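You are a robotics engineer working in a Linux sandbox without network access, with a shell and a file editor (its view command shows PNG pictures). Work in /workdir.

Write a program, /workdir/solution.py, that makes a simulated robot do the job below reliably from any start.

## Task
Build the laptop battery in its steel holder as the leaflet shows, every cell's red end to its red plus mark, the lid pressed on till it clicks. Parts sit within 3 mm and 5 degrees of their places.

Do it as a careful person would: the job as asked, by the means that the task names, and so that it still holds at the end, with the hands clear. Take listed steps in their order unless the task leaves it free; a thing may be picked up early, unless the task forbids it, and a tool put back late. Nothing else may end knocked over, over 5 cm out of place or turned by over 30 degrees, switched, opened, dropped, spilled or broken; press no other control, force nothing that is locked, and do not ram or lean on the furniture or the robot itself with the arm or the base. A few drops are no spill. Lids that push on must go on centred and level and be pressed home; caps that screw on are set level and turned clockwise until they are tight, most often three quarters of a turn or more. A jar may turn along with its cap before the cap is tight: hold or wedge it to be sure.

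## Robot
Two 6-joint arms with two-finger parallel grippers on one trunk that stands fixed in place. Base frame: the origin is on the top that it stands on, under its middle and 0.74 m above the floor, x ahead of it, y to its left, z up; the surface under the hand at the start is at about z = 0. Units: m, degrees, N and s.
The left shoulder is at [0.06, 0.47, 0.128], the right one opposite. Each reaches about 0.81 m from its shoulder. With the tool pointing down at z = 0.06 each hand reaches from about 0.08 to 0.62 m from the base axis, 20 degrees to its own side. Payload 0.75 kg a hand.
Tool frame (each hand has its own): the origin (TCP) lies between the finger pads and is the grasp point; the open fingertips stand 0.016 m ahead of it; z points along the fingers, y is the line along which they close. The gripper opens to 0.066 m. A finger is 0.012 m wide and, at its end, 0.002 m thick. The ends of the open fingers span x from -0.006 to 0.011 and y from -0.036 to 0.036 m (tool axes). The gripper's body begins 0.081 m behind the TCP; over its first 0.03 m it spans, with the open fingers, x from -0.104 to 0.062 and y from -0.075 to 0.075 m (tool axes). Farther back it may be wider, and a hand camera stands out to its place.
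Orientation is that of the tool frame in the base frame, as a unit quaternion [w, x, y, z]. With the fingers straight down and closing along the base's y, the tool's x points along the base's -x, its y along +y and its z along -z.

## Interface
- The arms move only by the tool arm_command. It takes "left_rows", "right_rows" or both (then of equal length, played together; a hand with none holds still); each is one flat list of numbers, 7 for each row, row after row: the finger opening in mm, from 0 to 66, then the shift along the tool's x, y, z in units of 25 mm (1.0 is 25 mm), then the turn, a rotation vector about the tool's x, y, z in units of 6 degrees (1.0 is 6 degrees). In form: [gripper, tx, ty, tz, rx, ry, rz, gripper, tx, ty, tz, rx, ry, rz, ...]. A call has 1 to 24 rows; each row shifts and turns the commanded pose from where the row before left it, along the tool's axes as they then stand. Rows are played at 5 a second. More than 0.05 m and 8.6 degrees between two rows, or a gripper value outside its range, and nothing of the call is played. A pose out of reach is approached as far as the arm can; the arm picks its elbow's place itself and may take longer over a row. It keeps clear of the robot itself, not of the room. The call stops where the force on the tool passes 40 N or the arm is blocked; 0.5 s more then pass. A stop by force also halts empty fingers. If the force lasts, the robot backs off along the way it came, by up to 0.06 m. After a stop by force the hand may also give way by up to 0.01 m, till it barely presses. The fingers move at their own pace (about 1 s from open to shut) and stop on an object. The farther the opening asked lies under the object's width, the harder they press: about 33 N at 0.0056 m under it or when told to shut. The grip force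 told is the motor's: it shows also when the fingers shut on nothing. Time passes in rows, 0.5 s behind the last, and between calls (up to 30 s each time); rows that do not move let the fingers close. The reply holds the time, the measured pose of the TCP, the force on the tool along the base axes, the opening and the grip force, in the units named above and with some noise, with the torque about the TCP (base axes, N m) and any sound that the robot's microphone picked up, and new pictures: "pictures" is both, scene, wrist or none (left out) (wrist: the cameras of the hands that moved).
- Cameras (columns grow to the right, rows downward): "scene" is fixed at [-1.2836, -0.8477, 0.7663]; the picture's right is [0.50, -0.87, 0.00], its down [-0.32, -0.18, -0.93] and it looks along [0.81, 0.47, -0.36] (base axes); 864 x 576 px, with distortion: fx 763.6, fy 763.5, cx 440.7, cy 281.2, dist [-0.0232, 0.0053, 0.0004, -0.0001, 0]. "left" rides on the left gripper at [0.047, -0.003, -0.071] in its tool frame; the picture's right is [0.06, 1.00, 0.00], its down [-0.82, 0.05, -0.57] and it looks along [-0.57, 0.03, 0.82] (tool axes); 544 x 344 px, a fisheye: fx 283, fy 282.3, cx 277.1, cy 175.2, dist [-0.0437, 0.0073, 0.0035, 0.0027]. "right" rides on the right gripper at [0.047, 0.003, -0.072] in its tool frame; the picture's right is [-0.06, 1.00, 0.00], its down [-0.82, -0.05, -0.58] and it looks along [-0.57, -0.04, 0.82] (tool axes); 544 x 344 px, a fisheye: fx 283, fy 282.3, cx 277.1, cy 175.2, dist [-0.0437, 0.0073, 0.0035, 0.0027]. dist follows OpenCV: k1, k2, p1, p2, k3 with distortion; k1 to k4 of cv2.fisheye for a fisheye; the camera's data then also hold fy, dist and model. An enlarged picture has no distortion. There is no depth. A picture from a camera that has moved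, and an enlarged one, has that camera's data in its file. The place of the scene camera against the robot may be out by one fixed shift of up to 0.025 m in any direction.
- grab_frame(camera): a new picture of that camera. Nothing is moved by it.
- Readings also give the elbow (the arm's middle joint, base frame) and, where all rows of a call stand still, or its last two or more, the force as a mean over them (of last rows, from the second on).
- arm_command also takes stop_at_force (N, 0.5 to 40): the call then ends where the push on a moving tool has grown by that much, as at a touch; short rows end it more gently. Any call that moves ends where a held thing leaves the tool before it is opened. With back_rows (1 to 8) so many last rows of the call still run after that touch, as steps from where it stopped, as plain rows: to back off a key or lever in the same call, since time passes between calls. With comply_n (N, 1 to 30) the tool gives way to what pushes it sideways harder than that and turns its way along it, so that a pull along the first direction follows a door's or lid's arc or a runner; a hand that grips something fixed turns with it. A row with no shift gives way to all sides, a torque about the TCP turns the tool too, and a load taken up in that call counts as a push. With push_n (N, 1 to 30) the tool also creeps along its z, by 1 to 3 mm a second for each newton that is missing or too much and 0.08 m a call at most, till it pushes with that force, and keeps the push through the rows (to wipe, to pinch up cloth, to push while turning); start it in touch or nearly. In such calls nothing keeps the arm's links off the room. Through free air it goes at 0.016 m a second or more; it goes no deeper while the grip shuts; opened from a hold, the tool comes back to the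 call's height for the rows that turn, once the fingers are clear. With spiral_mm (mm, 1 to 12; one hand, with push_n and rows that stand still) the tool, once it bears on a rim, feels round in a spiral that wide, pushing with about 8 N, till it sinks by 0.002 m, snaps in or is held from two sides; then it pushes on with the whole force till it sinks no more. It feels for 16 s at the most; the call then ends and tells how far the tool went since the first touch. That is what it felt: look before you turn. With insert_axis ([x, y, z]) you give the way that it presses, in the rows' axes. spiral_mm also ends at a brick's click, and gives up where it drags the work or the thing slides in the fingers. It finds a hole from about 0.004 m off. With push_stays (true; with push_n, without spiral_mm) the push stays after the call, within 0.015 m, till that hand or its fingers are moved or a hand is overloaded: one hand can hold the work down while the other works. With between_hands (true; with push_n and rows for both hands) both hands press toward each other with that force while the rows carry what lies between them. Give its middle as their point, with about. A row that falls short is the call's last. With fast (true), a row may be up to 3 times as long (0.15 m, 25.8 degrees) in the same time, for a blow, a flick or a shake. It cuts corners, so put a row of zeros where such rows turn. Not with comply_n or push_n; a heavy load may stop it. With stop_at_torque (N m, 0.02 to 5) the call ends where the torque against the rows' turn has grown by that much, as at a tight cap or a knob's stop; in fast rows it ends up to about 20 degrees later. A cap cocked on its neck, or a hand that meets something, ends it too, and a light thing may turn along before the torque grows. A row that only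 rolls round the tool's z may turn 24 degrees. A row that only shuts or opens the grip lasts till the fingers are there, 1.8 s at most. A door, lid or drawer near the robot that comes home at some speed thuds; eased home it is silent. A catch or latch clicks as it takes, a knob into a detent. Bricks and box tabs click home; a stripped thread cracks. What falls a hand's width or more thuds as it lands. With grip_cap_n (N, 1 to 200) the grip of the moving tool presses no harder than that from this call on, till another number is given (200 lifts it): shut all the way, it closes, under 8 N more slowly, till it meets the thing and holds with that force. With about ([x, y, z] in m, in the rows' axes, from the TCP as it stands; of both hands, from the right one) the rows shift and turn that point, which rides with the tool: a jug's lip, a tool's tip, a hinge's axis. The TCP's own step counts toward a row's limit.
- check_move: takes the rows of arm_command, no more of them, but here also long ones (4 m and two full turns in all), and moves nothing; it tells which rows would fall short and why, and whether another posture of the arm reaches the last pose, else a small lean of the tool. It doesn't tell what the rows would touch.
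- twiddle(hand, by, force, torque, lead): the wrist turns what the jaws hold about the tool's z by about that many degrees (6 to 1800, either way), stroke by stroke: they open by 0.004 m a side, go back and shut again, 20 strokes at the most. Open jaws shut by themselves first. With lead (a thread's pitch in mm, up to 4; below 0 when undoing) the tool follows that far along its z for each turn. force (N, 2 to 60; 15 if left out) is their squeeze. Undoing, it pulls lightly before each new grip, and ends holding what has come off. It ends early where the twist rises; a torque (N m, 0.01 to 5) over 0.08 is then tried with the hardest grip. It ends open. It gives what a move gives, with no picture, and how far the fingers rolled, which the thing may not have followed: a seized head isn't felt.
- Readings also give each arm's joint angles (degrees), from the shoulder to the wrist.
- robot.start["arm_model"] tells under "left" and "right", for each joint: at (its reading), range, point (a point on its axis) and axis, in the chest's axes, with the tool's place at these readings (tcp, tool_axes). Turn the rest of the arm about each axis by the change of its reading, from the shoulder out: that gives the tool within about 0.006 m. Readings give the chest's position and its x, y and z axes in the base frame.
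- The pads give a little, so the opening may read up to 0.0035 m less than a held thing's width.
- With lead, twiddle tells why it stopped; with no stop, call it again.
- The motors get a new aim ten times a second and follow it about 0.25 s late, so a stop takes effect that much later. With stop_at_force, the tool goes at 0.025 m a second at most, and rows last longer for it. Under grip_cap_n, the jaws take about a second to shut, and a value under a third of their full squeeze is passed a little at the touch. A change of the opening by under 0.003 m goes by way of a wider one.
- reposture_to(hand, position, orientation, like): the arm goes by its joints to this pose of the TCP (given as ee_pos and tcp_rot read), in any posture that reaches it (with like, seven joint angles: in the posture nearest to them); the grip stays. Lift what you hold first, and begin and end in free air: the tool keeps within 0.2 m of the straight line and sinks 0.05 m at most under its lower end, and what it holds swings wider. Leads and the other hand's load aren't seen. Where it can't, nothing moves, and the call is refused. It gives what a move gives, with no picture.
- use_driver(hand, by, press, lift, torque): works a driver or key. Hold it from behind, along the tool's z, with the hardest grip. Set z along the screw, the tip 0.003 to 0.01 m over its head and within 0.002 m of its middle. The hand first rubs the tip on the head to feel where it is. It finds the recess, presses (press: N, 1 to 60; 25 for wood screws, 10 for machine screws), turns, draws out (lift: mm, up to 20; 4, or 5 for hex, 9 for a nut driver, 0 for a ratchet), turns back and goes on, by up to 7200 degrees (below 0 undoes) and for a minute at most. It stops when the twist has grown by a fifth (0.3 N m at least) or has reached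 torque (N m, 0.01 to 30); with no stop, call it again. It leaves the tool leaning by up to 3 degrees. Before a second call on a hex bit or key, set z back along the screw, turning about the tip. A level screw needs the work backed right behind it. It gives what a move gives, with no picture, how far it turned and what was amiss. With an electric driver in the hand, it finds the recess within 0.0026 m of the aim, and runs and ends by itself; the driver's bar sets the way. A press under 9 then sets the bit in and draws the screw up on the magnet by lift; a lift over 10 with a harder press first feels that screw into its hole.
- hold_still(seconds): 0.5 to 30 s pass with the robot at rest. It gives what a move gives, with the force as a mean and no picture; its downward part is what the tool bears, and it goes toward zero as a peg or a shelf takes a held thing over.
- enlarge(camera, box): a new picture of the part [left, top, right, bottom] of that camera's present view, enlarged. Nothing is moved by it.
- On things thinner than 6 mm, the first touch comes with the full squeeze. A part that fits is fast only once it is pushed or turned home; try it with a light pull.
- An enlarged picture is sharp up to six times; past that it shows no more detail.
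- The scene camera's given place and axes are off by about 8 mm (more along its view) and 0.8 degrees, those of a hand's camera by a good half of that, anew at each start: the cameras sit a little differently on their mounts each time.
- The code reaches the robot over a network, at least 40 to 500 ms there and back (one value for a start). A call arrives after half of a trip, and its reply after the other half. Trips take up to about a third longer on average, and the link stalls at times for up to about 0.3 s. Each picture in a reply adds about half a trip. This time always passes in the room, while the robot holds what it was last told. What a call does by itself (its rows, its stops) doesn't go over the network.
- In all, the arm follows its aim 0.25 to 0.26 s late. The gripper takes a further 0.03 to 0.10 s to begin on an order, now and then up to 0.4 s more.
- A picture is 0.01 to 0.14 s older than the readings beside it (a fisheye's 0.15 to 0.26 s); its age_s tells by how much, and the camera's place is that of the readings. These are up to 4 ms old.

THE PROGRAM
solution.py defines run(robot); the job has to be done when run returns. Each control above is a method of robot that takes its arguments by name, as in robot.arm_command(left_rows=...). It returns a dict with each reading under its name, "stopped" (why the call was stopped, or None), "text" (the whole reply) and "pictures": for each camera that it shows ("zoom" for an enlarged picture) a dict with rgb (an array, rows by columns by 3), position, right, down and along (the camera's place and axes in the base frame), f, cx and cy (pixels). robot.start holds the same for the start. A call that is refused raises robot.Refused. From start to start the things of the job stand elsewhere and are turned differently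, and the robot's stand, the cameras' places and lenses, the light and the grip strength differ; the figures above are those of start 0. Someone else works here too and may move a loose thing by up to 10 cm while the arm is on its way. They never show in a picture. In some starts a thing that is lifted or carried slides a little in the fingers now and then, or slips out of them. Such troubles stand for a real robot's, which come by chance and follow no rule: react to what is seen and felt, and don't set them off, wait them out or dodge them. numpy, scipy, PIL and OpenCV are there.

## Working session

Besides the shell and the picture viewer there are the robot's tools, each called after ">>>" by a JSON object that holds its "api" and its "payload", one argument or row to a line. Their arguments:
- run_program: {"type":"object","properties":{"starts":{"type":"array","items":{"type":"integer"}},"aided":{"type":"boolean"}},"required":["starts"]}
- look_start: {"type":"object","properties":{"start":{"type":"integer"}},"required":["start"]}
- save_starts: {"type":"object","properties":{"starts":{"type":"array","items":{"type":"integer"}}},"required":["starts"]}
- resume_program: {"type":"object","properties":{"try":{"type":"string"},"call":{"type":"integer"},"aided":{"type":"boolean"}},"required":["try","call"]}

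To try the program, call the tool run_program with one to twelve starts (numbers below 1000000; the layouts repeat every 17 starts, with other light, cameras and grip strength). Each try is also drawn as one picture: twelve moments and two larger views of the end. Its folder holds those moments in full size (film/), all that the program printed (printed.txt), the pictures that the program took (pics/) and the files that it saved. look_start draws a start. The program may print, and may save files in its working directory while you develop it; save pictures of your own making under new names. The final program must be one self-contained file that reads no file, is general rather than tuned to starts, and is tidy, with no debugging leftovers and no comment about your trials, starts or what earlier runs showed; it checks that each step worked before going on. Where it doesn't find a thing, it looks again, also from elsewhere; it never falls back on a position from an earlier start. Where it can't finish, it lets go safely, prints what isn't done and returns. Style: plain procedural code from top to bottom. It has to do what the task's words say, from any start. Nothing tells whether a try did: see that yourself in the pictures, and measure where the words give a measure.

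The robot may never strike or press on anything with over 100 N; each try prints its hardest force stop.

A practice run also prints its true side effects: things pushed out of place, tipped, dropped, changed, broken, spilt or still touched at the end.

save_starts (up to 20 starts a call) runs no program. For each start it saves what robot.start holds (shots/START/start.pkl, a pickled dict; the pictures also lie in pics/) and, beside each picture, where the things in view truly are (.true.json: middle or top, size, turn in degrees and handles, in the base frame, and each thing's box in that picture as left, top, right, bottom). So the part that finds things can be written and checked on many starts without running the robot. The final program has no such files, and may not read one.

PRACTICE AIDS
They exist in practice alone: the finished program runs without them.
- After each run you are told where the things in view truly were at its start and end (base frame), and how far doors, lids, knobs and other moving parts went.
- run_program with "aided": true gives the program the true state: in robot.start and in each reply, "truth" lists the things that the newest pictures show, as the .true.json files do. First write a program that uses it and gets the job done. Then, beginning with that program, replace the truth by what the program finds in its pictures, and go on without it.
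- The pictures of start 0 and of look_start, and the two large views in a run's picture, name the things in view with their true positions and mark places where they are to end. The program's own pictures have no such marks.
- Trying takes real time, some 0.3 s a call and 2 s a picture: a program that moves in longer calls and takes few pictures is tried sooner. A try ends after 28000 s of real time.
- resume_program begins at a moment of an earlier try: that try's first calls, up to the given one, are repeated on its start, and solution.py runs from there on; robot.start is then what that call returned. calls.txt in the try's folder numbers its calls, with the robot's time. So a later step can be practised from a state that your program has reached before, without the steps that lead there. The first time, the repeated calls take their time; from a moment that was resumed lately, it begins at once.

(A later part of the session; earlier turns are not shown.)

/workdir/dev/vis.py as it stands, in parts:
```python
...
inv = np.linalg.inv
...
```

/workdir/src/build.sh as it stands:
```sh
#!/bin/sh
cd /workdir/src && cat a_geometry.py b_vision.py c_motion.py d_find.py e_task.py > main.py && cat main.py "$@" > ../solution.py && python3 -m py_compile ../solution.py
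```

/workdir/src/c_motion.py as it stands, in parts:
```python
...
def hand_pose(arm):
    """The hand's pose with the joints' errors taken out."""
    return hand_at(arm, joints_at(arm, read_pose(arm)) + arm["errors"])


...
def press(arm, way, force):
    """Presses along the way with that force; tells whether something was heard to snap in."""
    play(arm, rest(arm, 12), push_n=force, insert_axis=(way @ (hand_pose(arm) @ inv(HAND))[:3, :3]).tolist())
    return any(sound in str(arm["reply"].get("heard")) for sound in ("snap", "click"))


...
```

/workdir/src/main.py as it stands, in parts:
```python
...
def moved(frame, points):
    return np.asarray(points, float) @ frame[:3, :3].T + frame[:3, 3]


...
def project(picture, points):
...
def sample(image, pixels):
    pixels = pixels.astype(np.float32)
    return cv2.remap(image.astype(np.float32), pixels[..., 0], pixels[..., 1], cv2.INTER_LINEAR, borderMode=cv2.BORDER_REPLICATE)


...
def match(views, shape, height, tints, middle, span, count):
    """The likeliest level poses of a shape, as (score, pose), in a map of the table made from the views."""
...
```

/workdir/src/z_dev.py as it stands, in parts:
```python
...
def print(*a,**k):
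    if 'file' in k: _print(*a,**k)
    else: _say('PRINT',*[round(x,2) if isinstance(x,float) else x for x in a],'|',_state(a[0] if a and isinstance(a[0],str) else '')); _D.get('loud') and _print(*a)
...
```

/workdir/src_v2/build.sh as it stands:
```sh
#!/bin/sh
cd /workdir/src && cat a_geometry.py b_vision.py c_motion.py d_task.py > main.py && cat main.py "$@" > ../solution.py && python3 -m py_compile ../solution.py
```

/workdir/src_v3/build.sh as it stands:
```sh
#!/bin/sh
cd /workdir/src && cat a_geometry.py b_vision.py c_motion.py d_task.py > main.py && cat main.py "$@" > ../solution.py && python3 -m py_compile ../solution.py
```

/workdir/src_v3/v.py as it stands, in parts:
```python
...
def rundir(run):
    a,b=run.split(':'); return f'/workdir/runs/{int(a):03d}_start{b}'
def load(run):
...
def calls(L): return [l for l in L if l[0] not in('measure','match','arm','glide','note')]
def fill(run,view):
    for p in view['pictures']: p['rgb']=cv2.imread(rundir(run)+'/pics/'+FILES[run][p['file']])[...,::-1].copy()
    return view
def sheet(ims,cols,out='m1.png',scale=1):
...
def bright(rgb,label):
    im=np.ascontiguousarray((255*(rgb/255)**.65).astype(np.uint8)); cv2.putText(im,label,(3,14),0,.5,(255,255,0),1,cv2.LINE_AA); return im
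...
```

View /workdir/pics/m1.png

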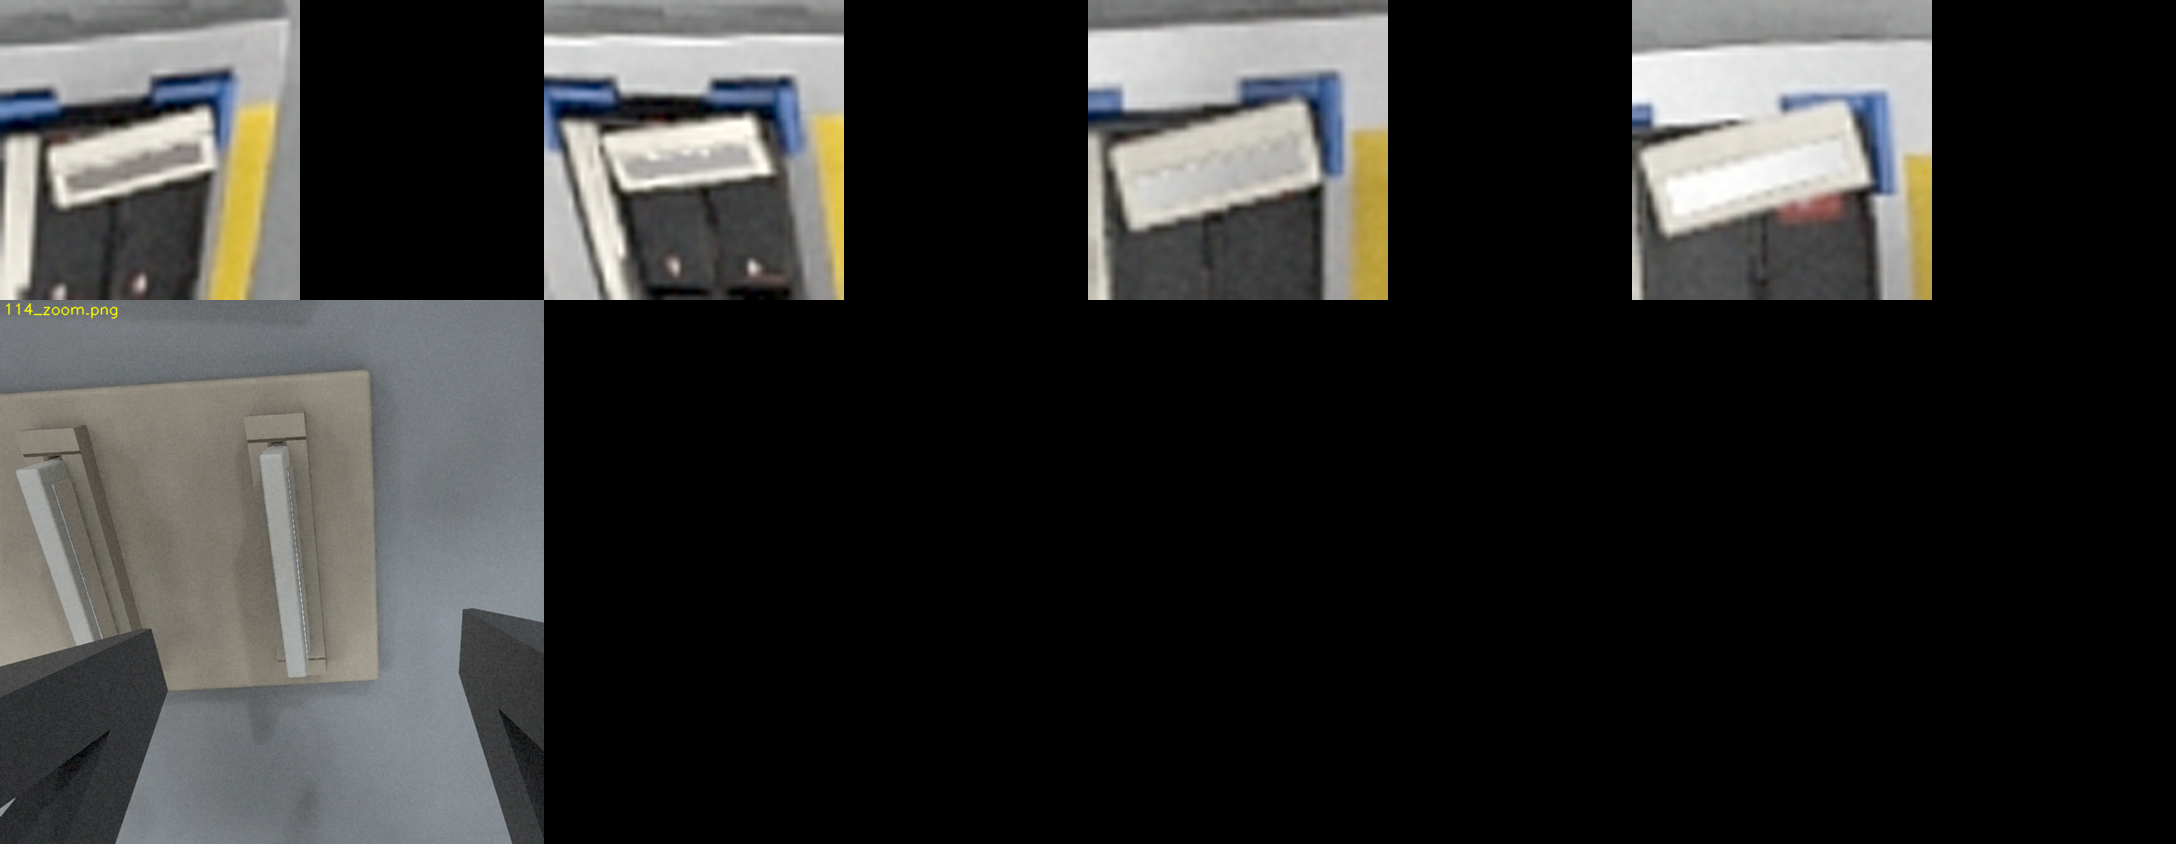

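```bash
cd /workdir/src && cat > sl.py <<'E'
# truth of the held part in the hand's frame over each carry: first, changes
from v import *
W={'shell':'shell','plate':'plate','board':'board','cell':'lithium','lid':'lid'}
for run in sys.argv[1:]:
    L=load(run); arms={}; c=-1; out=[]; prev=None; picks=[l.split() for l in open(rundir(run)+'/dev.txt') if '== pick' in l]; t0=None
    for t,k,r in L:
        if t=='arm': arms[k['side']]=k
        elif t not in('measure','glide','note','match'):
            c+=1
            if t!='arm_command': continue
            side='left' if 'left_rows' in k else 'right'; a=arms[side]; a['reply']=r
            p=[x for x in picks if int(x[0])<c]
            if not p: continue
            nm=p[-1][3]; H=hand_pose(a)
            if r['stopped']: out.append('%d %s DROP(after %.0fs, hand %s)'%(c,nm,r['time_s']-t0,H[:3,3].round()))
            if r[side+'_grip_force']<20 or r[side+'_opening']<.0015: prev=None; continue
            q=[moved(inv(H),1000*np.array(x['centre'])) for x in r.get('truth',[]) if W[nm] in x['name']]
            if not q: continue
            q=min(q,key=norm)
            if norm(q)>30: continue
            if prev is None: t0=r['time_s']
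            elif norm(q-prev)>3: out.append('%d %s %s'%(c,nm,(q-prev).round()))
            prev=q
    print(run,'; '.join(out))
E
python3 sl.py 26:{17,18,19,20,21,22,23,24,26,27,28}
```

```text
26:17 323 cell [-4.  6.  0.]; 390 cell [-3. -0. -2.]; 456 cell [-3. -2. -0.]; 522 cell [-4.  4. -0.]; 660 cell DROP(after 2s, hand [ 53. 322.  38.])
26:18 352 cell [2. 7. 1.]; 417 cell [-7.  1.  2.]; 482 cell [-7.  1.  2.]; 551 cell [2. 8. 1.]; 655 cell [-6.  2.  2.]; 723 cell [-8.  2.  1.]
26:19 103 shell [-4. -2.  0.]; 158 plate [7. 1. 2.]; 212 plate [6. 1. 2.]; 312 board [ 0. -9.  1.]; 369 cell [-5. 12.  0.]; 436 cell [-9. -2.  2.]; 500 cell [-7. -3. -2.]; 567 cell DROP(after 4s, hand [ 83. 282.  38.]); 608 cell [-5.  8.  0.]; 674 cell DROP(after 8s, hand [149. 152.  71.]); 783 cell [-7. -2.  3.]; 973 lid [-1. -4.  0.]; 975 lid [ 2. -2. -3.]
26:20 77 shell [ 0.  0. -5.]; 80 shell DROP(after 11s, hand [183. -34.  58.])
26:21 85 shell [-3.  0.  0.]; 646 cell [-0. 15. -0.]; 647 cell [0. 3. 0.]; 708 cell [-8.  4.  1.]; 874 cell [-6.  3.  0.]; 962 cell [ 1. 14. -1.]; 963 cell [0. 3. 1.]; 1022 cell [-4.  3.  1.]; 1090 cell [-5.  3.  2.]; 1453 lid [-3.  1. -0.]
26:22 80 shell DROP(after 3s, hand [   4. -245.   16.]); 119 shell [ 2.  2. -7.]; 141 shell DROP(after 40s, hand [113.  35.  24.]); 182 shell [ 1. -0. -5.]; 435 plate DROP(after 111s, hand [132.  -5.  73.])
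26:23 498 cell [-4. -2.  1.]
26:24 77 shell [ 3.  1. -1.]
26:26 79 shell [2. 5. 1.]; 369 cell [ 3. -0. -0.]; 370 cell [0. 3. 1.]; 436 cell [2. 5. 0.]; 502 cell [4. 2. 1.]; 572 cell [ 3. -3. -0.]; 573 cell [2. 2. 1.]
26:27 304 cell DROP(after 9s, hand [163.  34.  73.])
26:28 83 shell [-1.  1. -3.]; 355 cell [ 4. -6. -0.]; 420 cell DROP(after 5s, hand [161. 219.  73.]); 455 cell DROP(after 2s, hand [158. 159.  21.]); 492 cell DROP(after 2s, hand [156. 160.  21.]); 530 cell [-4. -6.  0.]; 600 cell [-1. -4.  0.]; 665 cell [ 5. -5.  1.]; 801 cell [ 3. -6. -1.]; 904 cell [ 4. -5. -0.]
```

```bash
cd /workdir/src && cat > sl.py <<'E'
# in-hand corrections larger than usual, and drops
import sys,re,glob
for d in sorted(glob.glob('/workdir/runs/%03d_*'%int(sys.argv[1])),key=lambda d:int(d.split('start')[1])):
    out=[]; held=False
    for l in open(d+'/dev.txt'):
        m=re.match(r'(\d+) == pick (.*) (left|right)',l)
        if m: part=m[2]; held=False; first=True
        m=re.match(r'(\d+) glide \d+ steps h=(\S+)',l)
        if m: h=m[2]
        m=re.match(r'(\d+) opening \((\S+),\) (\S+)',l)
        if m: held=m[2]=='0'; w=float(m[3]); hh=h
        m=re.match(r'(\d+) measure (.*) 1 (\S+) \[(.*)\]',l)
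        if m and held and m[2]==part:
            x=[float(v) for v in m[4].split()]
            if max(map(abs,x[:3]))>2 or max(map(abs,x[3:]))>4 or float(m[3])<.36: out.append('%s %s s%s %s'%(m[1],part[0]+part[-1],m[3][1:],','.join('%.0f'%v for v in x)))
        if 'TEXT stopped' in l: out.append('%s DROP %s (h%s w%.1f)'%(l.split()[0],part,hh,w)); held=False
    print(d.split('start')[1],'; '.join(out))
E
python3 sl.py 26
```

```text
17 660 DROP cell 6 (h-0.8 w17.1); 732 c6 s.83 0,0,1,-0,8,0
18 
19 567 DROP cell 4 (h0.2 w17.1); 674 DROP cell 5 (h-0.5 w17.1); 976 ld s.98 0,-0,-4,-0,0,-0
20 79 sl s.98 -0,0,-4,-1,-1,0; 80 DROP shell (h-1.6 w53.9); 206 p1 s.29 0,-0,0,-0,-0,-0
21 140 p1 s.26 0,0,0,-0,0,0; 193 p2 s.29 0,0,-0,0,-0,-0
22 80 DROP shell (h-0.4 w53.9); 120 sl s.99 -1,0,-5,0,0,-0; 141 DROP shell (h-0.4 w53.9); 183 sl s.99 0,0,-4,0,-0,-0; 435 DROP plate 2 (h-0.3 w2.6)
23 188 p2 s.34 0,0,0,0,-0,-0
24 
25 
26 
27 189 p2 s.33 0,0,0,-0,0,-0; 304 DROP cell 1 (h0.2 w17.1)
28 84 sl s.99 -0,0,-2,0,0,-0; 420 DROP cell 2 (h-1.7 w16.9); 455 DROP cell 2 (h5.5 w15.9); 492 DROP cell 2 (h5.6 w16.1)
```

```bash
cd /workdir/src && cat > t7.py <<'E'
from v import *
strips=[]
for run in sys.argv[2:]:
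    L=load(run); seen=set()
    for t,k,r in L:
        if t=='measure' and k['names'][0].startswith(sys.argv[1]) and len(k['things'])==1:
            nm=k['names'][0]
            if nm not in seen and len(k['view']['pictures'])==1: G=inv(k['view']['hand'])@k['things'][nm]; seen.add(nm); todo=True
            elif todo and len(k['view']['pictures'])==2:
                todo=False; view=fill(run,k['view']); p=view['pictures'][1]; T=view['hand']@G
                xs,ys=np.meshgrid(np.arange(-4,4,.1),np.arange(-32,26,.1))
                P=np.c_[xs.ravel(),ys.ravel(),np.full(xs.size,17.)]
                if G[0,1]<0: P[:,:2]*=-1
                im=bright(sample(p['rgb'],project(p,moved(inv(view['camera'])@T,P)).reshape(xs.shape+(2,))),run[3:])
                for y in(-20,20): im[int((y+32)*10),:12]=(255,0,0)
                strips.append(im)
sheet(strips,len(strips))
E
python3 t7.py plate 26:{17,18,19,20,21,22,23,24,27}
```

```text
(no output)
```

View /workdir/pics/m1.png

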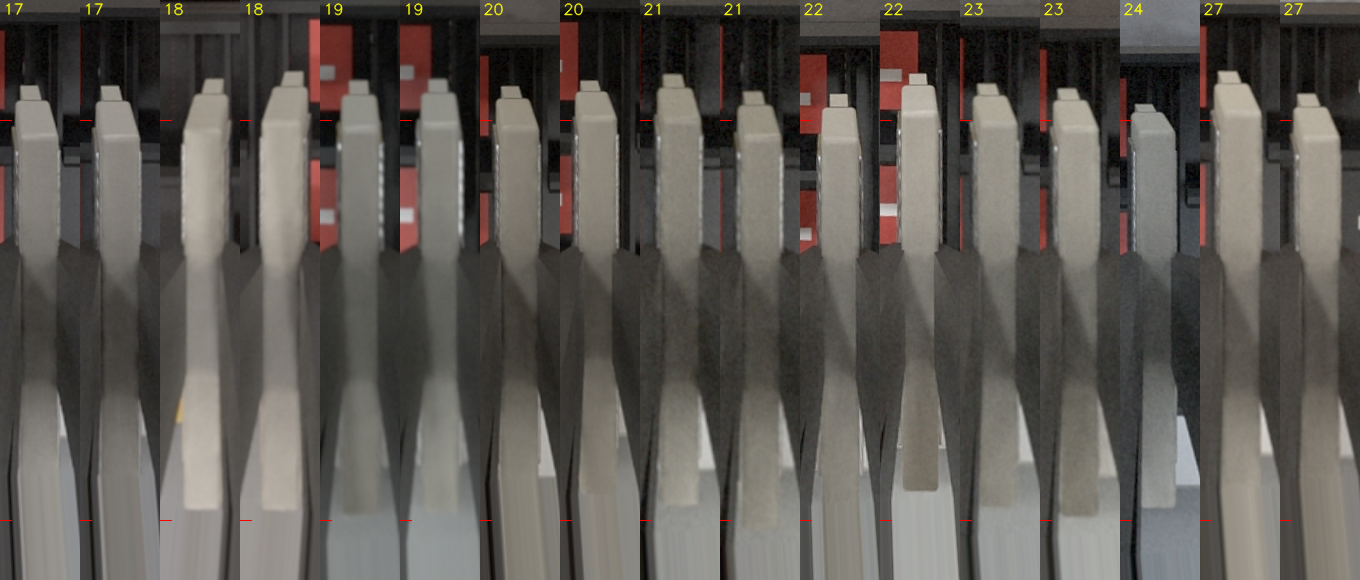

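```bash
cd /workdir/src && cat > bt.py <<'E'
# time line of the board's true tilt from the last righting on, with events
from v import *
import re
for run in sys.argv[1:]:
    C=calls(load(run)); D=open(rundir(run)+'/dev.txt').read().split('\n'); ev={}
    for l in D:
        for pat,tag in(('PRINT board lean (\S+)','L'),('== pick lid()','picklid'),('opening \(66,\) ()','open'),('before press()','press'),('heard: snap()','SNAP'),('opening \(44,\) (....)','sq')):
            m=re.match(r'(\d+) .*?'+pat,l)
            if m: ev[int(m[1])]=tag+m[2]
    n0=min(n for n in ev if ev[n][0]=='L'); last=None; out=[]
    for n,(t,k,r) in enumerate(C):
        if n<n0: continue
        b=[x['tilt'] for x in r.get('truth',[]) if 'board' in x['name']]
        if n in ev and (ev[n]!='open' or any(v=='picklid' and m<n for m,v in ev.items())): out.append(ev[n])
        if b and b[0]!=last: out.append('%d:t%d'%(n,b[0])); last=b[0]
    print(run,' '.join(out))
E
python3 -W ignore bt.py 26:{17,18,19,21,28}
```

```text
26:17 L5.34 750:t7 sq45.5 L6.53 sq47.9 802:t5 803:t9 804:t7 L6.33 sq45.5 833:t4 L3.63 sq47.3 862:t5 863:t4 L4.36 sq46.1 890:t7 891:t4 L3.93 sq47.3 920:t7 L6.73 sq46.9 950:t5 L4.95 sq46.5 978:t7 979:t3 L2.86 sq46.5 1008:t7 1009:t3 L2.77 sq46.5 1038:t7 1039:t1 L0.93 picklid 1122:t2 1140:t3 1154:t4 1167:t5 open 1168:t6 press 1192:t7 SNAP 1196:t6 1200:t7
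26:18 L7.75 764:t7 sq46.1 788:t3 L3.11 sq48.3 818:t2 819:t4 820:t6 L7.38 sq46.1 849:t3 L2.93 picklid open press 938:t4 SNAP 942:t5
26:19 L7.5 830:t7 sq46.9 L7.24 sq47.6 882:t5 L5.94 sq46.9 912:t7 913:t2 L2.63 picklid open 992:t3 press SNAP 1019:t4 1023:t5
26:21 L3.67 1239:t7 sq45.9 1259:t6 1260:t3 L3.44 sq47.5 1290:t7 1292:t8 1293:t7 L5.2 sq47.0 1322:t4 1323:t7 L5.49 sq46.6 L5.58 sq47.8 1383:t4 1384:t7 L5.75 sq47.0 1414:t2 L2.44 picklid 1472:t3 open 1479:t4 press SNAP 1507:t5 1512:t6
26:28 L6.65 988:t7 sq47.3 L6.39 sq47.3 1041:t5 1042:t6 L5.6 sq47.1 1070:t7 1071:t4 1072:t7 L6.29 sq46.8 1100:t5 1101:t7 L6.48 sq48.0 1130:t5 1131:t7 L6.37 sq47.8 1160:t2 1161:t5 L4.71 sq47.6 1190:t7 1191:t2 1192:t8 1193:t7 L6.79 sq46.3 1222:t6 1223:t7 L6.27 sq47.3 1252:t5 1253:t7 L6.31 sq48.0 1282:t4 L3.37 sq47.1 1311:t7 L6.3 sq46.8 1342:t4 L3.98 sq46.5 1370:t7 1371:t2 L1.72 picklid open 1433:t7 press SNAP
```

```bash
cd /workdir && ls && wc -l src/* && cat build.sh && cat src/a_geometry.py
```

```text
__pycache__
dev
mont.py
pics
runs
shots
solution.py
src
src_v1
src_v2
src_v3
start0
tools_layout.py
    18 src/_state.py
   163 src/a_geometry.py
   212 src/b_vision.py
    16 src/bt.py
     2 src/build.sh
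   185 src/c_motion.py
   197 src/d_find.py
    36 src/dims.py
     9 src/e1.py
     9 src/e2.py
     9 src/e3.py
    29 src/e4.py
    25 src/e5.py
    26 src/e6.py
   396 src/e_task.py
     9 src/gl.py
    19 src/hs.py
    14 src/jt.py
  1153 src/main.py
    33 src/mk.py
     8 src/raw.py
    10 src/rp.py
    17 src/sl.py
    17 src/sm.py
    15 src/st.py
    24 src/t1.py
    10 src/t2.py
     9 src/t3.py
    13 src/t4.py
    14 src/t5.py
    17 src/t6.py
    17 src/t7.py
     8 src/tr.py
    61 src/v.py
    69 src/z_dev.py
  2869 totalcat: build.sh: No such file or directory
```

```bash
cd /workdir && cat src/c_motion.py src/d_find.py
```

```text
# ---------------------------------------------------------------- moving an arm

UPPER_ARM, FOREARM, WRIST = 305.94, 300.0, 199.8
HAND = pose(2.5, 0, 16, pitch=180)  # the hand's frame in the tool's
STRAIGHT = pose(pitch=90)[:3, :3]  # the tool's axes when the wrist is not bent


def joints_at(arm, hand):
    tool = hand @ inv(HAND)
    x, y, z = wrist = tool[:3, 3] - WRIST * tool[:3, 2] - arm["shoulder"]
    elbow = np.arccos(np.clip((wrist @ wrist - UPPER_ARM ** 2 - FOREARM ** 2) / (2 * UPPER_ARM * FOREARM), -1, 1))
    lift = -np.arctan2(z, np.hypot(x, y)) - np.arctan2(FOREARM * np.sin(elbow), UPPER_ARM + FOREARM * np.cos(elbow))
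    forearm = Rotation.from_euler("ZY", [np.arctan2(y, x), lift + elbow])
    bend = forearm.inv() * Rotation.from_matrix(tool[:3, :3] @ STRAIGHT.T)
    return np.degrees([np.arctan2(y, x), lift, elbow, *bend.as_euler("XYX")])


def hand_at(arm, joints):
    frame = pose(*arm["shoulder"], joints[0], joints[1]) @ pose(UPPER_ARM, pitch=joints[2]) @ pose(FOREARM)
    frame[:3, :3] = frame[:3, :3] @ Rotation.from_euler("XYX", joints[3:], degrees=True).as_matrix() @ STRAIGHT
    return frame @ pose(z=WRIST) @ HAND


def reading(arm, name):
    return np.array(arm["reply"][arm["side"] + "_" + name])


def read_pose(arm):
    """The hand's pose as the motors tell it."""
    tool = pose(*1000 * reading(arm, "ee_pos"))
    tool[:3, :3] = Rotation.from_quat(np.roll(reading(arm, "tcp_rot"), -1)).as_matrix()
    return tool @ HAND


def hand_pose(arm):
    """The hand's pose with the joints' errors taken out."""
    return hand_at(arm, joints_at(arm, read_pose(arm)) + arm["errors"])


def rows_through(arm, goals, stride=25, turn=8):
    rows, tool = [], read_pose(arm) @ inv(HAND)
    for goal in goals:
        goal = hand_at(arm, joints_at(arm, goal) - arm["errors"]) @ inv(HAND)
        way = to_twist(inv(tool) @ goal)
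        count = int(max(norm(way[:3]) / stride, norm(way[3:]) / turn)) + 1
        for k in range(count):
            shift = Rotation.from_rotvec(-way[3:] * k / count, degrees=True).apply(way[:3] / count)
            rows.append([arm["opening"], *shift / 25, *way[3:] / count / 6])
        tool = goal
    return rows


def play(arm, rows, **options):
    for first in range(0, len(rows), 24):
        flat = [float(value) for row in rows[first:first + 24] for value in row]
        arm["reply"] = arm["robot"].arm_command(**{arm["side"] + "_rows": flat}, **options)
        if arm["reply"]["stopped"]:
            raise RuntimeError(arm["reply"]["stopped"])


def rest(arm, count):
    return [[arm["opening"], 0, 0, 0, 0, 0, 0]] * count


def go(arm, *goals, stride=25):
    play(arm, rows_through(arm, goals, stride) + rest(arm, 1))
    arm["strain"] = arm["strain"] + to_twist(inv(hand_pose(arm)) @ goals[-1])


def set_opening(arm, opening, **options):
    arm["opening"] = opening
    play(arm, rest(arm, 4), **options)


def outward(arm, point):
    return unit((point - arm["shoulder"]) * (1, 1, 0))


def rise(arm, height):
    """Lifts the hand slowly by at least that much, leaning the aim against the sag toward the shoulder."""
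    start = hand_pose(arm)
    go(arm, pose(*5 * outward(arm, start[:3, 3]) + (0, 0, 14)) @ start, pose(*6 * outward(arm, start[:3, 3]) + (0, 0, height + 14)) @ start, stride=6)
    short = start[2, 3] + height - hand_pose(arm)[2, 3]
    if short > 3:
        go(arm, pose(z=short + 3) @ hand_pose(arm), stride=6)


def hub(arm):
    """A place on the arm's own side where the hand can turn freely, clear of the mast and the shoulder."""
    return pose(160, 220 * arm["sign"], 70, -90 * arm["sign"])


def route(arm, goal):
    """A way to the goal that stays above the things on the table and makes its large turns at the hub."""
    now, middle = hand_pose(arm), hub(arm)
    first, last = (pose(z=max(0, middle[2, 3] - end[2, 3])) @ end for end in (now, goal))
    turn = norm(to_twist(inv(now) @ goal)[3:])
    if norm(goal[:2, 3] - now[:2, 3]) < 170 and turn < 40:
        return [first, last, goal]
    return [first, put_at(now, middle[:3, 3])] + [middle] * int(turn > 120) + [put_at(goal, middle[:3, 3]), last, goal]


def travel(arm, goal):
    go(arm, *route(arm, goal))


def in_reach(arm, goals):
    flat = [float(value) for row in rows_through(arm, goals, 1000, 90) for value in row]
    return "short" not in arm["robot"].check_move(**{arm["side"] + "_rows": flat})["text"]


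def park(arm):
    spot = pose(220, 330 * arm["sign"], 180, -90 * arm["sign"])
    if norm(spot[:3, 3] - hand_pose(arm)[:3, 3]) > 60:
        travel(arm, spot)


def inch(arm, goal, way, step, gain=0.55, slack=1.0):
    """One short step along the way, which also makes up for part of the error across it.

    Errors that are smaller than the jerk of a sticking joint are left alone.
    """
    now = hand_pose(arm)
    error, up = goal[:3, 3] - now[:3, 3], now[:3, 2]
    error -= error @ way * way
    across = np.cross((0, 0, 1), outward(arm, now[:3, 3]))
    swing, twist = error @ across, to_twist(goal @ inv(now))[3:] @ up
    error -= swing * across
    swing, twist = swing * (abs(swing) > 0.4 * slack), twist * (abs(twist) > 0.15 * slack)
    turn = gain * (np.degrees(np.cross(swing * across, up) / (WRIST + 16)) + twist * up)
    go(arm, put_at(from_twist(np.r_[0, 0, 0, turn]) @ now, now[:3, 3] + gain * (error + swing * across) + step * way))


def glide(arm, goal, up=(0, 0, 1), mouth=0.0, force=6.5, beyond=0.0):
    """Lowers the hand to the goal, or up to `beyond` past it, till it bears on something; gives its height above the goal.

    Just over the height `mouth` it slows down till it is lined up.
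    """
    up, forces = np.array(up, float), []
    for _ in range(70):
        error = goal[:3, 3] - hand_pose(arm)[:3, 3]
        height = -error @ up
        forces.append(reading(arm, "contact_force"))
        push = forces[-1] - np.median(forces[:7], 0)
        touching = push @ up > 2 or norm(push) > 4
        if not touching:
            arm["strain"] = np.zeros(6)
        if height < 0.5 - beyond or push @ up > force:
            break
        astray = 0 < mouth < height < mouth + 4 and norm(error + height * up) > 0.8
        inch(arm, goal, -up, 0.5 if astray else np.clip(0.09 * height, 1.5, 5), 0 if touching or height < mouth - 4 else 0.55)
    return height


def line_up(arm, goal, length):
    """Inches the free hand sideways till both ends of a part of that length are over their places."""
    for count in range(60):
        error = moved(inv(goal) @ hand_pose(arm), (0, 0, 0))
        swing = abs(error[1]) + length / 2 * abs((inv(goal) @ hand_pose(arm))[1, 0])
        if max(abs(error[0]), swing - 0.2) < 0.3 + count / 150 and abs(error[2]) < 2:
            break
        inch(arm, goal, goal[:3, 2], -0.4 * error[2], 0.5, 0.4)


def slide(arm, way, length, gain=0.0):
    """Moves the hand sideways by that length, or till what it holds meets a wall."""
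    start, free = hand_pose(arm), reading(arm, "contact_force")
    for _ in range(16):
        if (hand_pose(arm) - start)[:3, 3] @ way > length or (free - reading(arm, "contact_force")) @ way > 6:
            break
        inch(arm, start, way, 1, gain)


def press(arm, way, force):
    """Presses along the way with that force; tells whether something was heard to snap in."""
    play(arm, rest(arm, 12), push_n=force, insert_axis=(way @ (hand_pose(arm) @ inv(HAND))[:3, :3]).tolist())
    return any(sound in str(arm["reply"].get("heard")) for sound in ("snap", "click"))


def ease(arm, lift=0.0):
    """Takes back what the aim has gone past the hand since it touched, so that the arm stops pushing."""
    go(arm, pose(z=lift) @ hand_pose(arm) @ from_twist(-arm["strain"]))
    arm["strain"] = np.zeros(6)


# ---------------------------------------------------------------- finding things

SHOWN = 0.35  # the least score at which a thing counts as seen
# For each kind: the height of its tell-tale colours, those colours, the height of its origin and the least score in a map.
LOOKS = {"shell": (5, ("red", "black"), 0, 0.35), "lid": (10, ("black",), 0, 0.4), "rack": (5, ("tan",), 0, 0.35),
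         "cell": (15, ("green", "red"), 14, 0.4)}


def new_arm(robot, side, built):
    """An arm's state. Each arm keeps its own map of the things; both share the list of parts that are built in."""
    sign = 1 if side == "left" else -1
    arm = {"robot": robot, "side": side, "sign": sign, "shoulder": np.array([60.0, 470 * sign, 128]), "reply": robot.start,
           "errors": np.zeros(6), "strain": np.zeros(6), "opening": 66, "held": None, "things": {}, "shell": SEATS["shell"],
           "built": built}
    picture = robot.start["pictures"][side]
    camera = pose(*1000 * np.array(picture["position"]))
    camera[:3, :3] = Rotation.from_matrix(np.c_[picture["right"], picture["down"], picture["along"]]).as_matrix()
    arm["eye"] = inv(read_pose(arm)) @ camera
    return arm


def look(arm, zoom=0, toward=None):
    """A view from the hand's camera; zoom adds an enlargement, that many pixels wide, round a point."""
    play(arm, rest(arm, 2), pictures="wrist")
    pictures, hand = [arm["reply"]["pictures"][arm["side"]]], hand_pose(arm)
    if zoom:
        middle = project(pictures[0], moved(inv(hand @ arm["eye"]), [toward]))[0]
        left, top = np.clip(middle - zoom / 2, 0, np.array(pictures[0]["rgb"].shape[1::-1]) - zoom).astype(int).tolist()
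        pictures.append(arm["robot"].enlarge(camera=arm["side"], box=[left, top, left + zoom, top + zoom])["pictures"]["zoom"])
    gap = GRIPS[kind(arm["held"])]["width"] if arm["held"] else arm["opening"]
    return {"pictures": pictures, "hand": hand, "camera": hand @ arm["eye"], "joints": joints_at(arm, read_pose(arm)),
            "others": [(inv(arm["eye"]), fingers(gap))]}


def measure(view, things, names, doubt, *searches, riders=()):
    """Corrects the poses of the named things, as one rigid group, if the view shows them; tells how plainly it does.

    doubt and each search hold three shifts and three turns along the axes of the first thing.
    Riders go along with the group and hide parts of it.
    """
    first, lens = things[names[0]], inv(view["camera"])
    model = [(inv(first) @ things[name], SHAPES[kind(name)]) for name in names]
    model += [(inv(first) @ things[name], [dict(body, tint="hidden") for body in SHAPES[kind(name)]]) for name in riders]
    names = [*names, *riders]
    view = dict(view, others=view["others"] + [(lens @ things[name], SHAPES[kind(name)]) for name in things if name not in names])
    guess = np.eye(4)
    for spans in searches:
        guess = guess @ from_twist(scan(view, model, lens @ first @ guess, spans, norm((lens @ first)[:3, 3]) / 100))
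    found = first @ from_twist(fit([view], model, lambda _, x: lens @ first @ from_twist(x), doubt, to_twist(guess), (5, 3, 3, 2)))
    score = shown(view, model, lens @ found)
    if score > SHOWN:
        things.update({name: found @ place for name, (place, _) in zip(names, model)})
    return score


def find_fingers(arm):
    """Corrects where the camera sits on the hand, from its view of the open fingers."""
    view = dict(look(arm, 250, moved(hand_pose(arm), (0, 0, 5))), others=[])
    model, frame = [(np.eye(4), fingertips(66))], inv(arm["eye"])
    guess = scan(view, model, frame, (16, 16, 18, 0, 0, 0), 1.3)
    found = frame @ from_twist(fit([view], model, lambda _, x: frame @ from_twist(x), (8, 8, 8, 0.3, 0.3, 0.3), guess, (4, 3, 2)))
    if shown(view, model, found) < 0.6:
        return False
    arm["eye"] = inv(found)
    return True


def find_holder(arm):
    """The holder's rough pose, and the views from above that it took to find it."""
    views = []
    travel(arm, pose(z=110) @ hub(arm))
    for x, y in ((160, 30), (230, 70), (150, 120), (160, -60)):
        go(arm, pose(x, y * arm["sign"], 180, -90 * arm["sign"], 15 + y / 10))
        views.append(look(arm))
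        if arm["held"]:
            views[-1]["others"].append((inv(arm["eye"]) @ arm["grasp"], SHAPES[kind(arm["held"])]))
        score, holder = match(views, SHAPES["holder"], 14, ("blue", "yellow"), (150, 0), 170, 1)[0]
        if score > 0.6:
            return holder, views
    raise RuntimeError("the holder was not found")


def calibrate(arm):
    """Finds the holder, and the errors of the arm's joints from views of it."""
    holder, views = find_holder(arm)
    views = views[-1:]

    def placed(view, x):
        camera = hand_at(arm, view["joints"] + x[:6]) @ pose(pitch=x[6], roll=x[7]) @ arm["eye"]
        return inv(camera) @ holder @ pose(x[8], x[9], 0, x[10])

    model, doubt = [(np.eye(4), SHAPES["holder"])], (0.7, 1, 1, 3, 2, 3, 0.4, 0.4, 30, 30, 6)
    x = fit(views, model, placed, doubt, np.r_[arm["errors"], np.zeros(5)], (14, 10, 6, 3))
    fingers_found = False
    for spot in (pose(10, 0, 110), pose(20, 0, 45), pose(-45, 0, 55), pose(0, 0, 75, 60 * arm["sign"])):
        arm["errors"] = x[:6]
        go(arm, holder @ pose(x[8], x[9]) @ facing(arm, holder) @ spot)
        fingers_found = fingers_found or find_fingers(arm)
        views.append(look(arm))
        x = fit(views, model, placed, doubt, x, (24, 16, 10, 6, 3, 2))
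        if min(shown(view, model, placed(view, x)) for view in views) < 0.6:
            raise RuntimeError("the holder is not where it was seen")
    if not fingers_found:
        raise RuntimeError(f"the {arm['side']} camera does not show its fingers")
    arm["errors"], arm["eye"] = x[:6], pose(pitch=x[6], roll=x[7]) @ arm["eye"]
    arm["things"]["holder"] = holder @ pose(x[8], x[9], 0, x[10])


def survey(arm):
    """Views that cover the table on the arm's side."""
    views = []
    arm["opening"] = 66
    travel(arm, pose(z=110) @ hub(arm))
    for x, y in ((220, 250), (170, 330), (60, 270), (170, 130), (150, 30)):
        go(arm, pose(x, y * arm["sign"], 200, -90 * arm["sign"], min(20, 10 + y / 10)))
        views.append(look(arm))
    return views


def confirm(views, wanted, spot):
    """The score and the pose of a thing near that spot, on the table or on top of something, in the view that shows most of it."""
    model = [(spot, SHAPES[wanted])]
    view = max(views, key=lambda view: len(outline(view["pictures"][0], inv(view["camera"]), model, view["others"])["points"]))
    sight, tries = view["camera"][:3, 3] - spot[:3, 3], []
    for raised in (0,) if wanted == "rack" else (0, 10, 20):
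        for yaw in (0, 180) if wanted in ("lid", "rack") else (0,):
            group = {wanted: pose(*sight * raised / sight[2]) @ spot @ pose(yaw=yaw)}
            if wanted == "rack":
                group["board"] = group["rack"] @ RACKED["board"]
            tilt = 0.5 + raised / 2
            score = measure(view, group, list(group), (8, 8, 3, 0.01 if wanted == "cell" else tilt, tilt, 4), (9, 9, 0, 0, 0, 4))
            tries.append((score - raised / 300, group[wanted]))
        if max(score for score, _ in tries) > 0.8:
            break
    return max(tries, key=lambda found: found[0])


def spot_things(arm, views, wanted):
    """The poses of the loose things of that kind that the views show, the plainest first."""
    height, tints, base, least = LOOKS[wanted]
    found = match(views, SHAPES[wanted], height, tints, (140, 170 * arm["sign"]), 320, 9 if wanted == "cell" else 4)
    found = [confirm(views, wanted, pose(z=base) @ spot) for score, spot in found if score > least]
    spots = [seat_of(arm, name) for name in arm["built"] if kind(name) == wanted]
    count = len(spots)
    for score, spot in sorted(found, key=lambda found: -found[0]):
        if score > 0.62 and all(norm(spot[:2, 3] - other[:2, 3]) > 14 for other in spots):
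            spots.append(spot)
    return spots[count:]


def take_stock(arm):
    """Makes the arm's map of the loose things anew."""
    views, things = survey(arm), arm["things"]
    loose = [name for name in SEATS if name not in arm["built"]]
    for name in loose + ["rack"]:
        things.pop(name, None)
    for wanted in LOOKS:
        names = [name for name in loose + ["rack"] * ("board" in loose) if kind(name) == wanted]
        if names:
            things.update(zip(names, sorted(spot_things(arm, views, wanted)[:len(names)], key=lambda spot: abs(spot[1, 3]))))
    if "rack" in things:
        things.update({name: things["rack"] @ RACKED[name] for name in loose if name in RACKED})


def seat_of(arm, name):
    holder = arm["things"]["holder"]
    return holder @ SEATS[name] if name == "shell" else holder @ arm["shell"] @ SEATS[name]


def see_holder(arm, view, span=0):
    """Corrects the pose of the holder, and of the shell in its corners; tells whether the view shows them."""
    built, holder = arm["built"], level(arm["things"]["holder"])
    things = dict(arm["things"], holder=holder)
    things.update({name: holder @ arm["shell"] @ (np.eye(4) if name == "shell" else SEATS[name]) for name in built})
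    if measure(view, things, ["holder"] + built[:1], (4, 4, 1, 0.3, 0.3, 2), (span, span, 0, 0, 0, span / 6), riders=built[1:]) < 0.55:
        return False
    if built:
        measure(view, things, ["holder"], (0.7, 0.7, 0.01, 0.01, 0.01, 0.3), riders=built)
        measure(view, things, ["shell"], (0.7, 0.7, 0.01, 0.01, 0.01, 0.3), riders=built[1:])
        arm["shell"] = inv(things["holder"]) @ things["shell"]
    arm["things"].update(things)
    return True


def view_holder(arm, x, zoom=0, toward=(0, 0, 0)):
    """A view of the holder with the open hand over its x; follows the holder if it has been moved."""
    arm["opening"] = 66
    for _ in range(3):
        holder = arm["things"]["holder"]
        travel(arm, holder @ pose(x, 0, 56) @ facing(arm, holder))
        view = look(arm, zoom, moved(holder, toward))
        if see_holder(arm, view, 14):
            return view
        arm["things"]["holder"] = find_holder(arm)[0]
    raise RuntimeError("the holder is not where it was seen")
```

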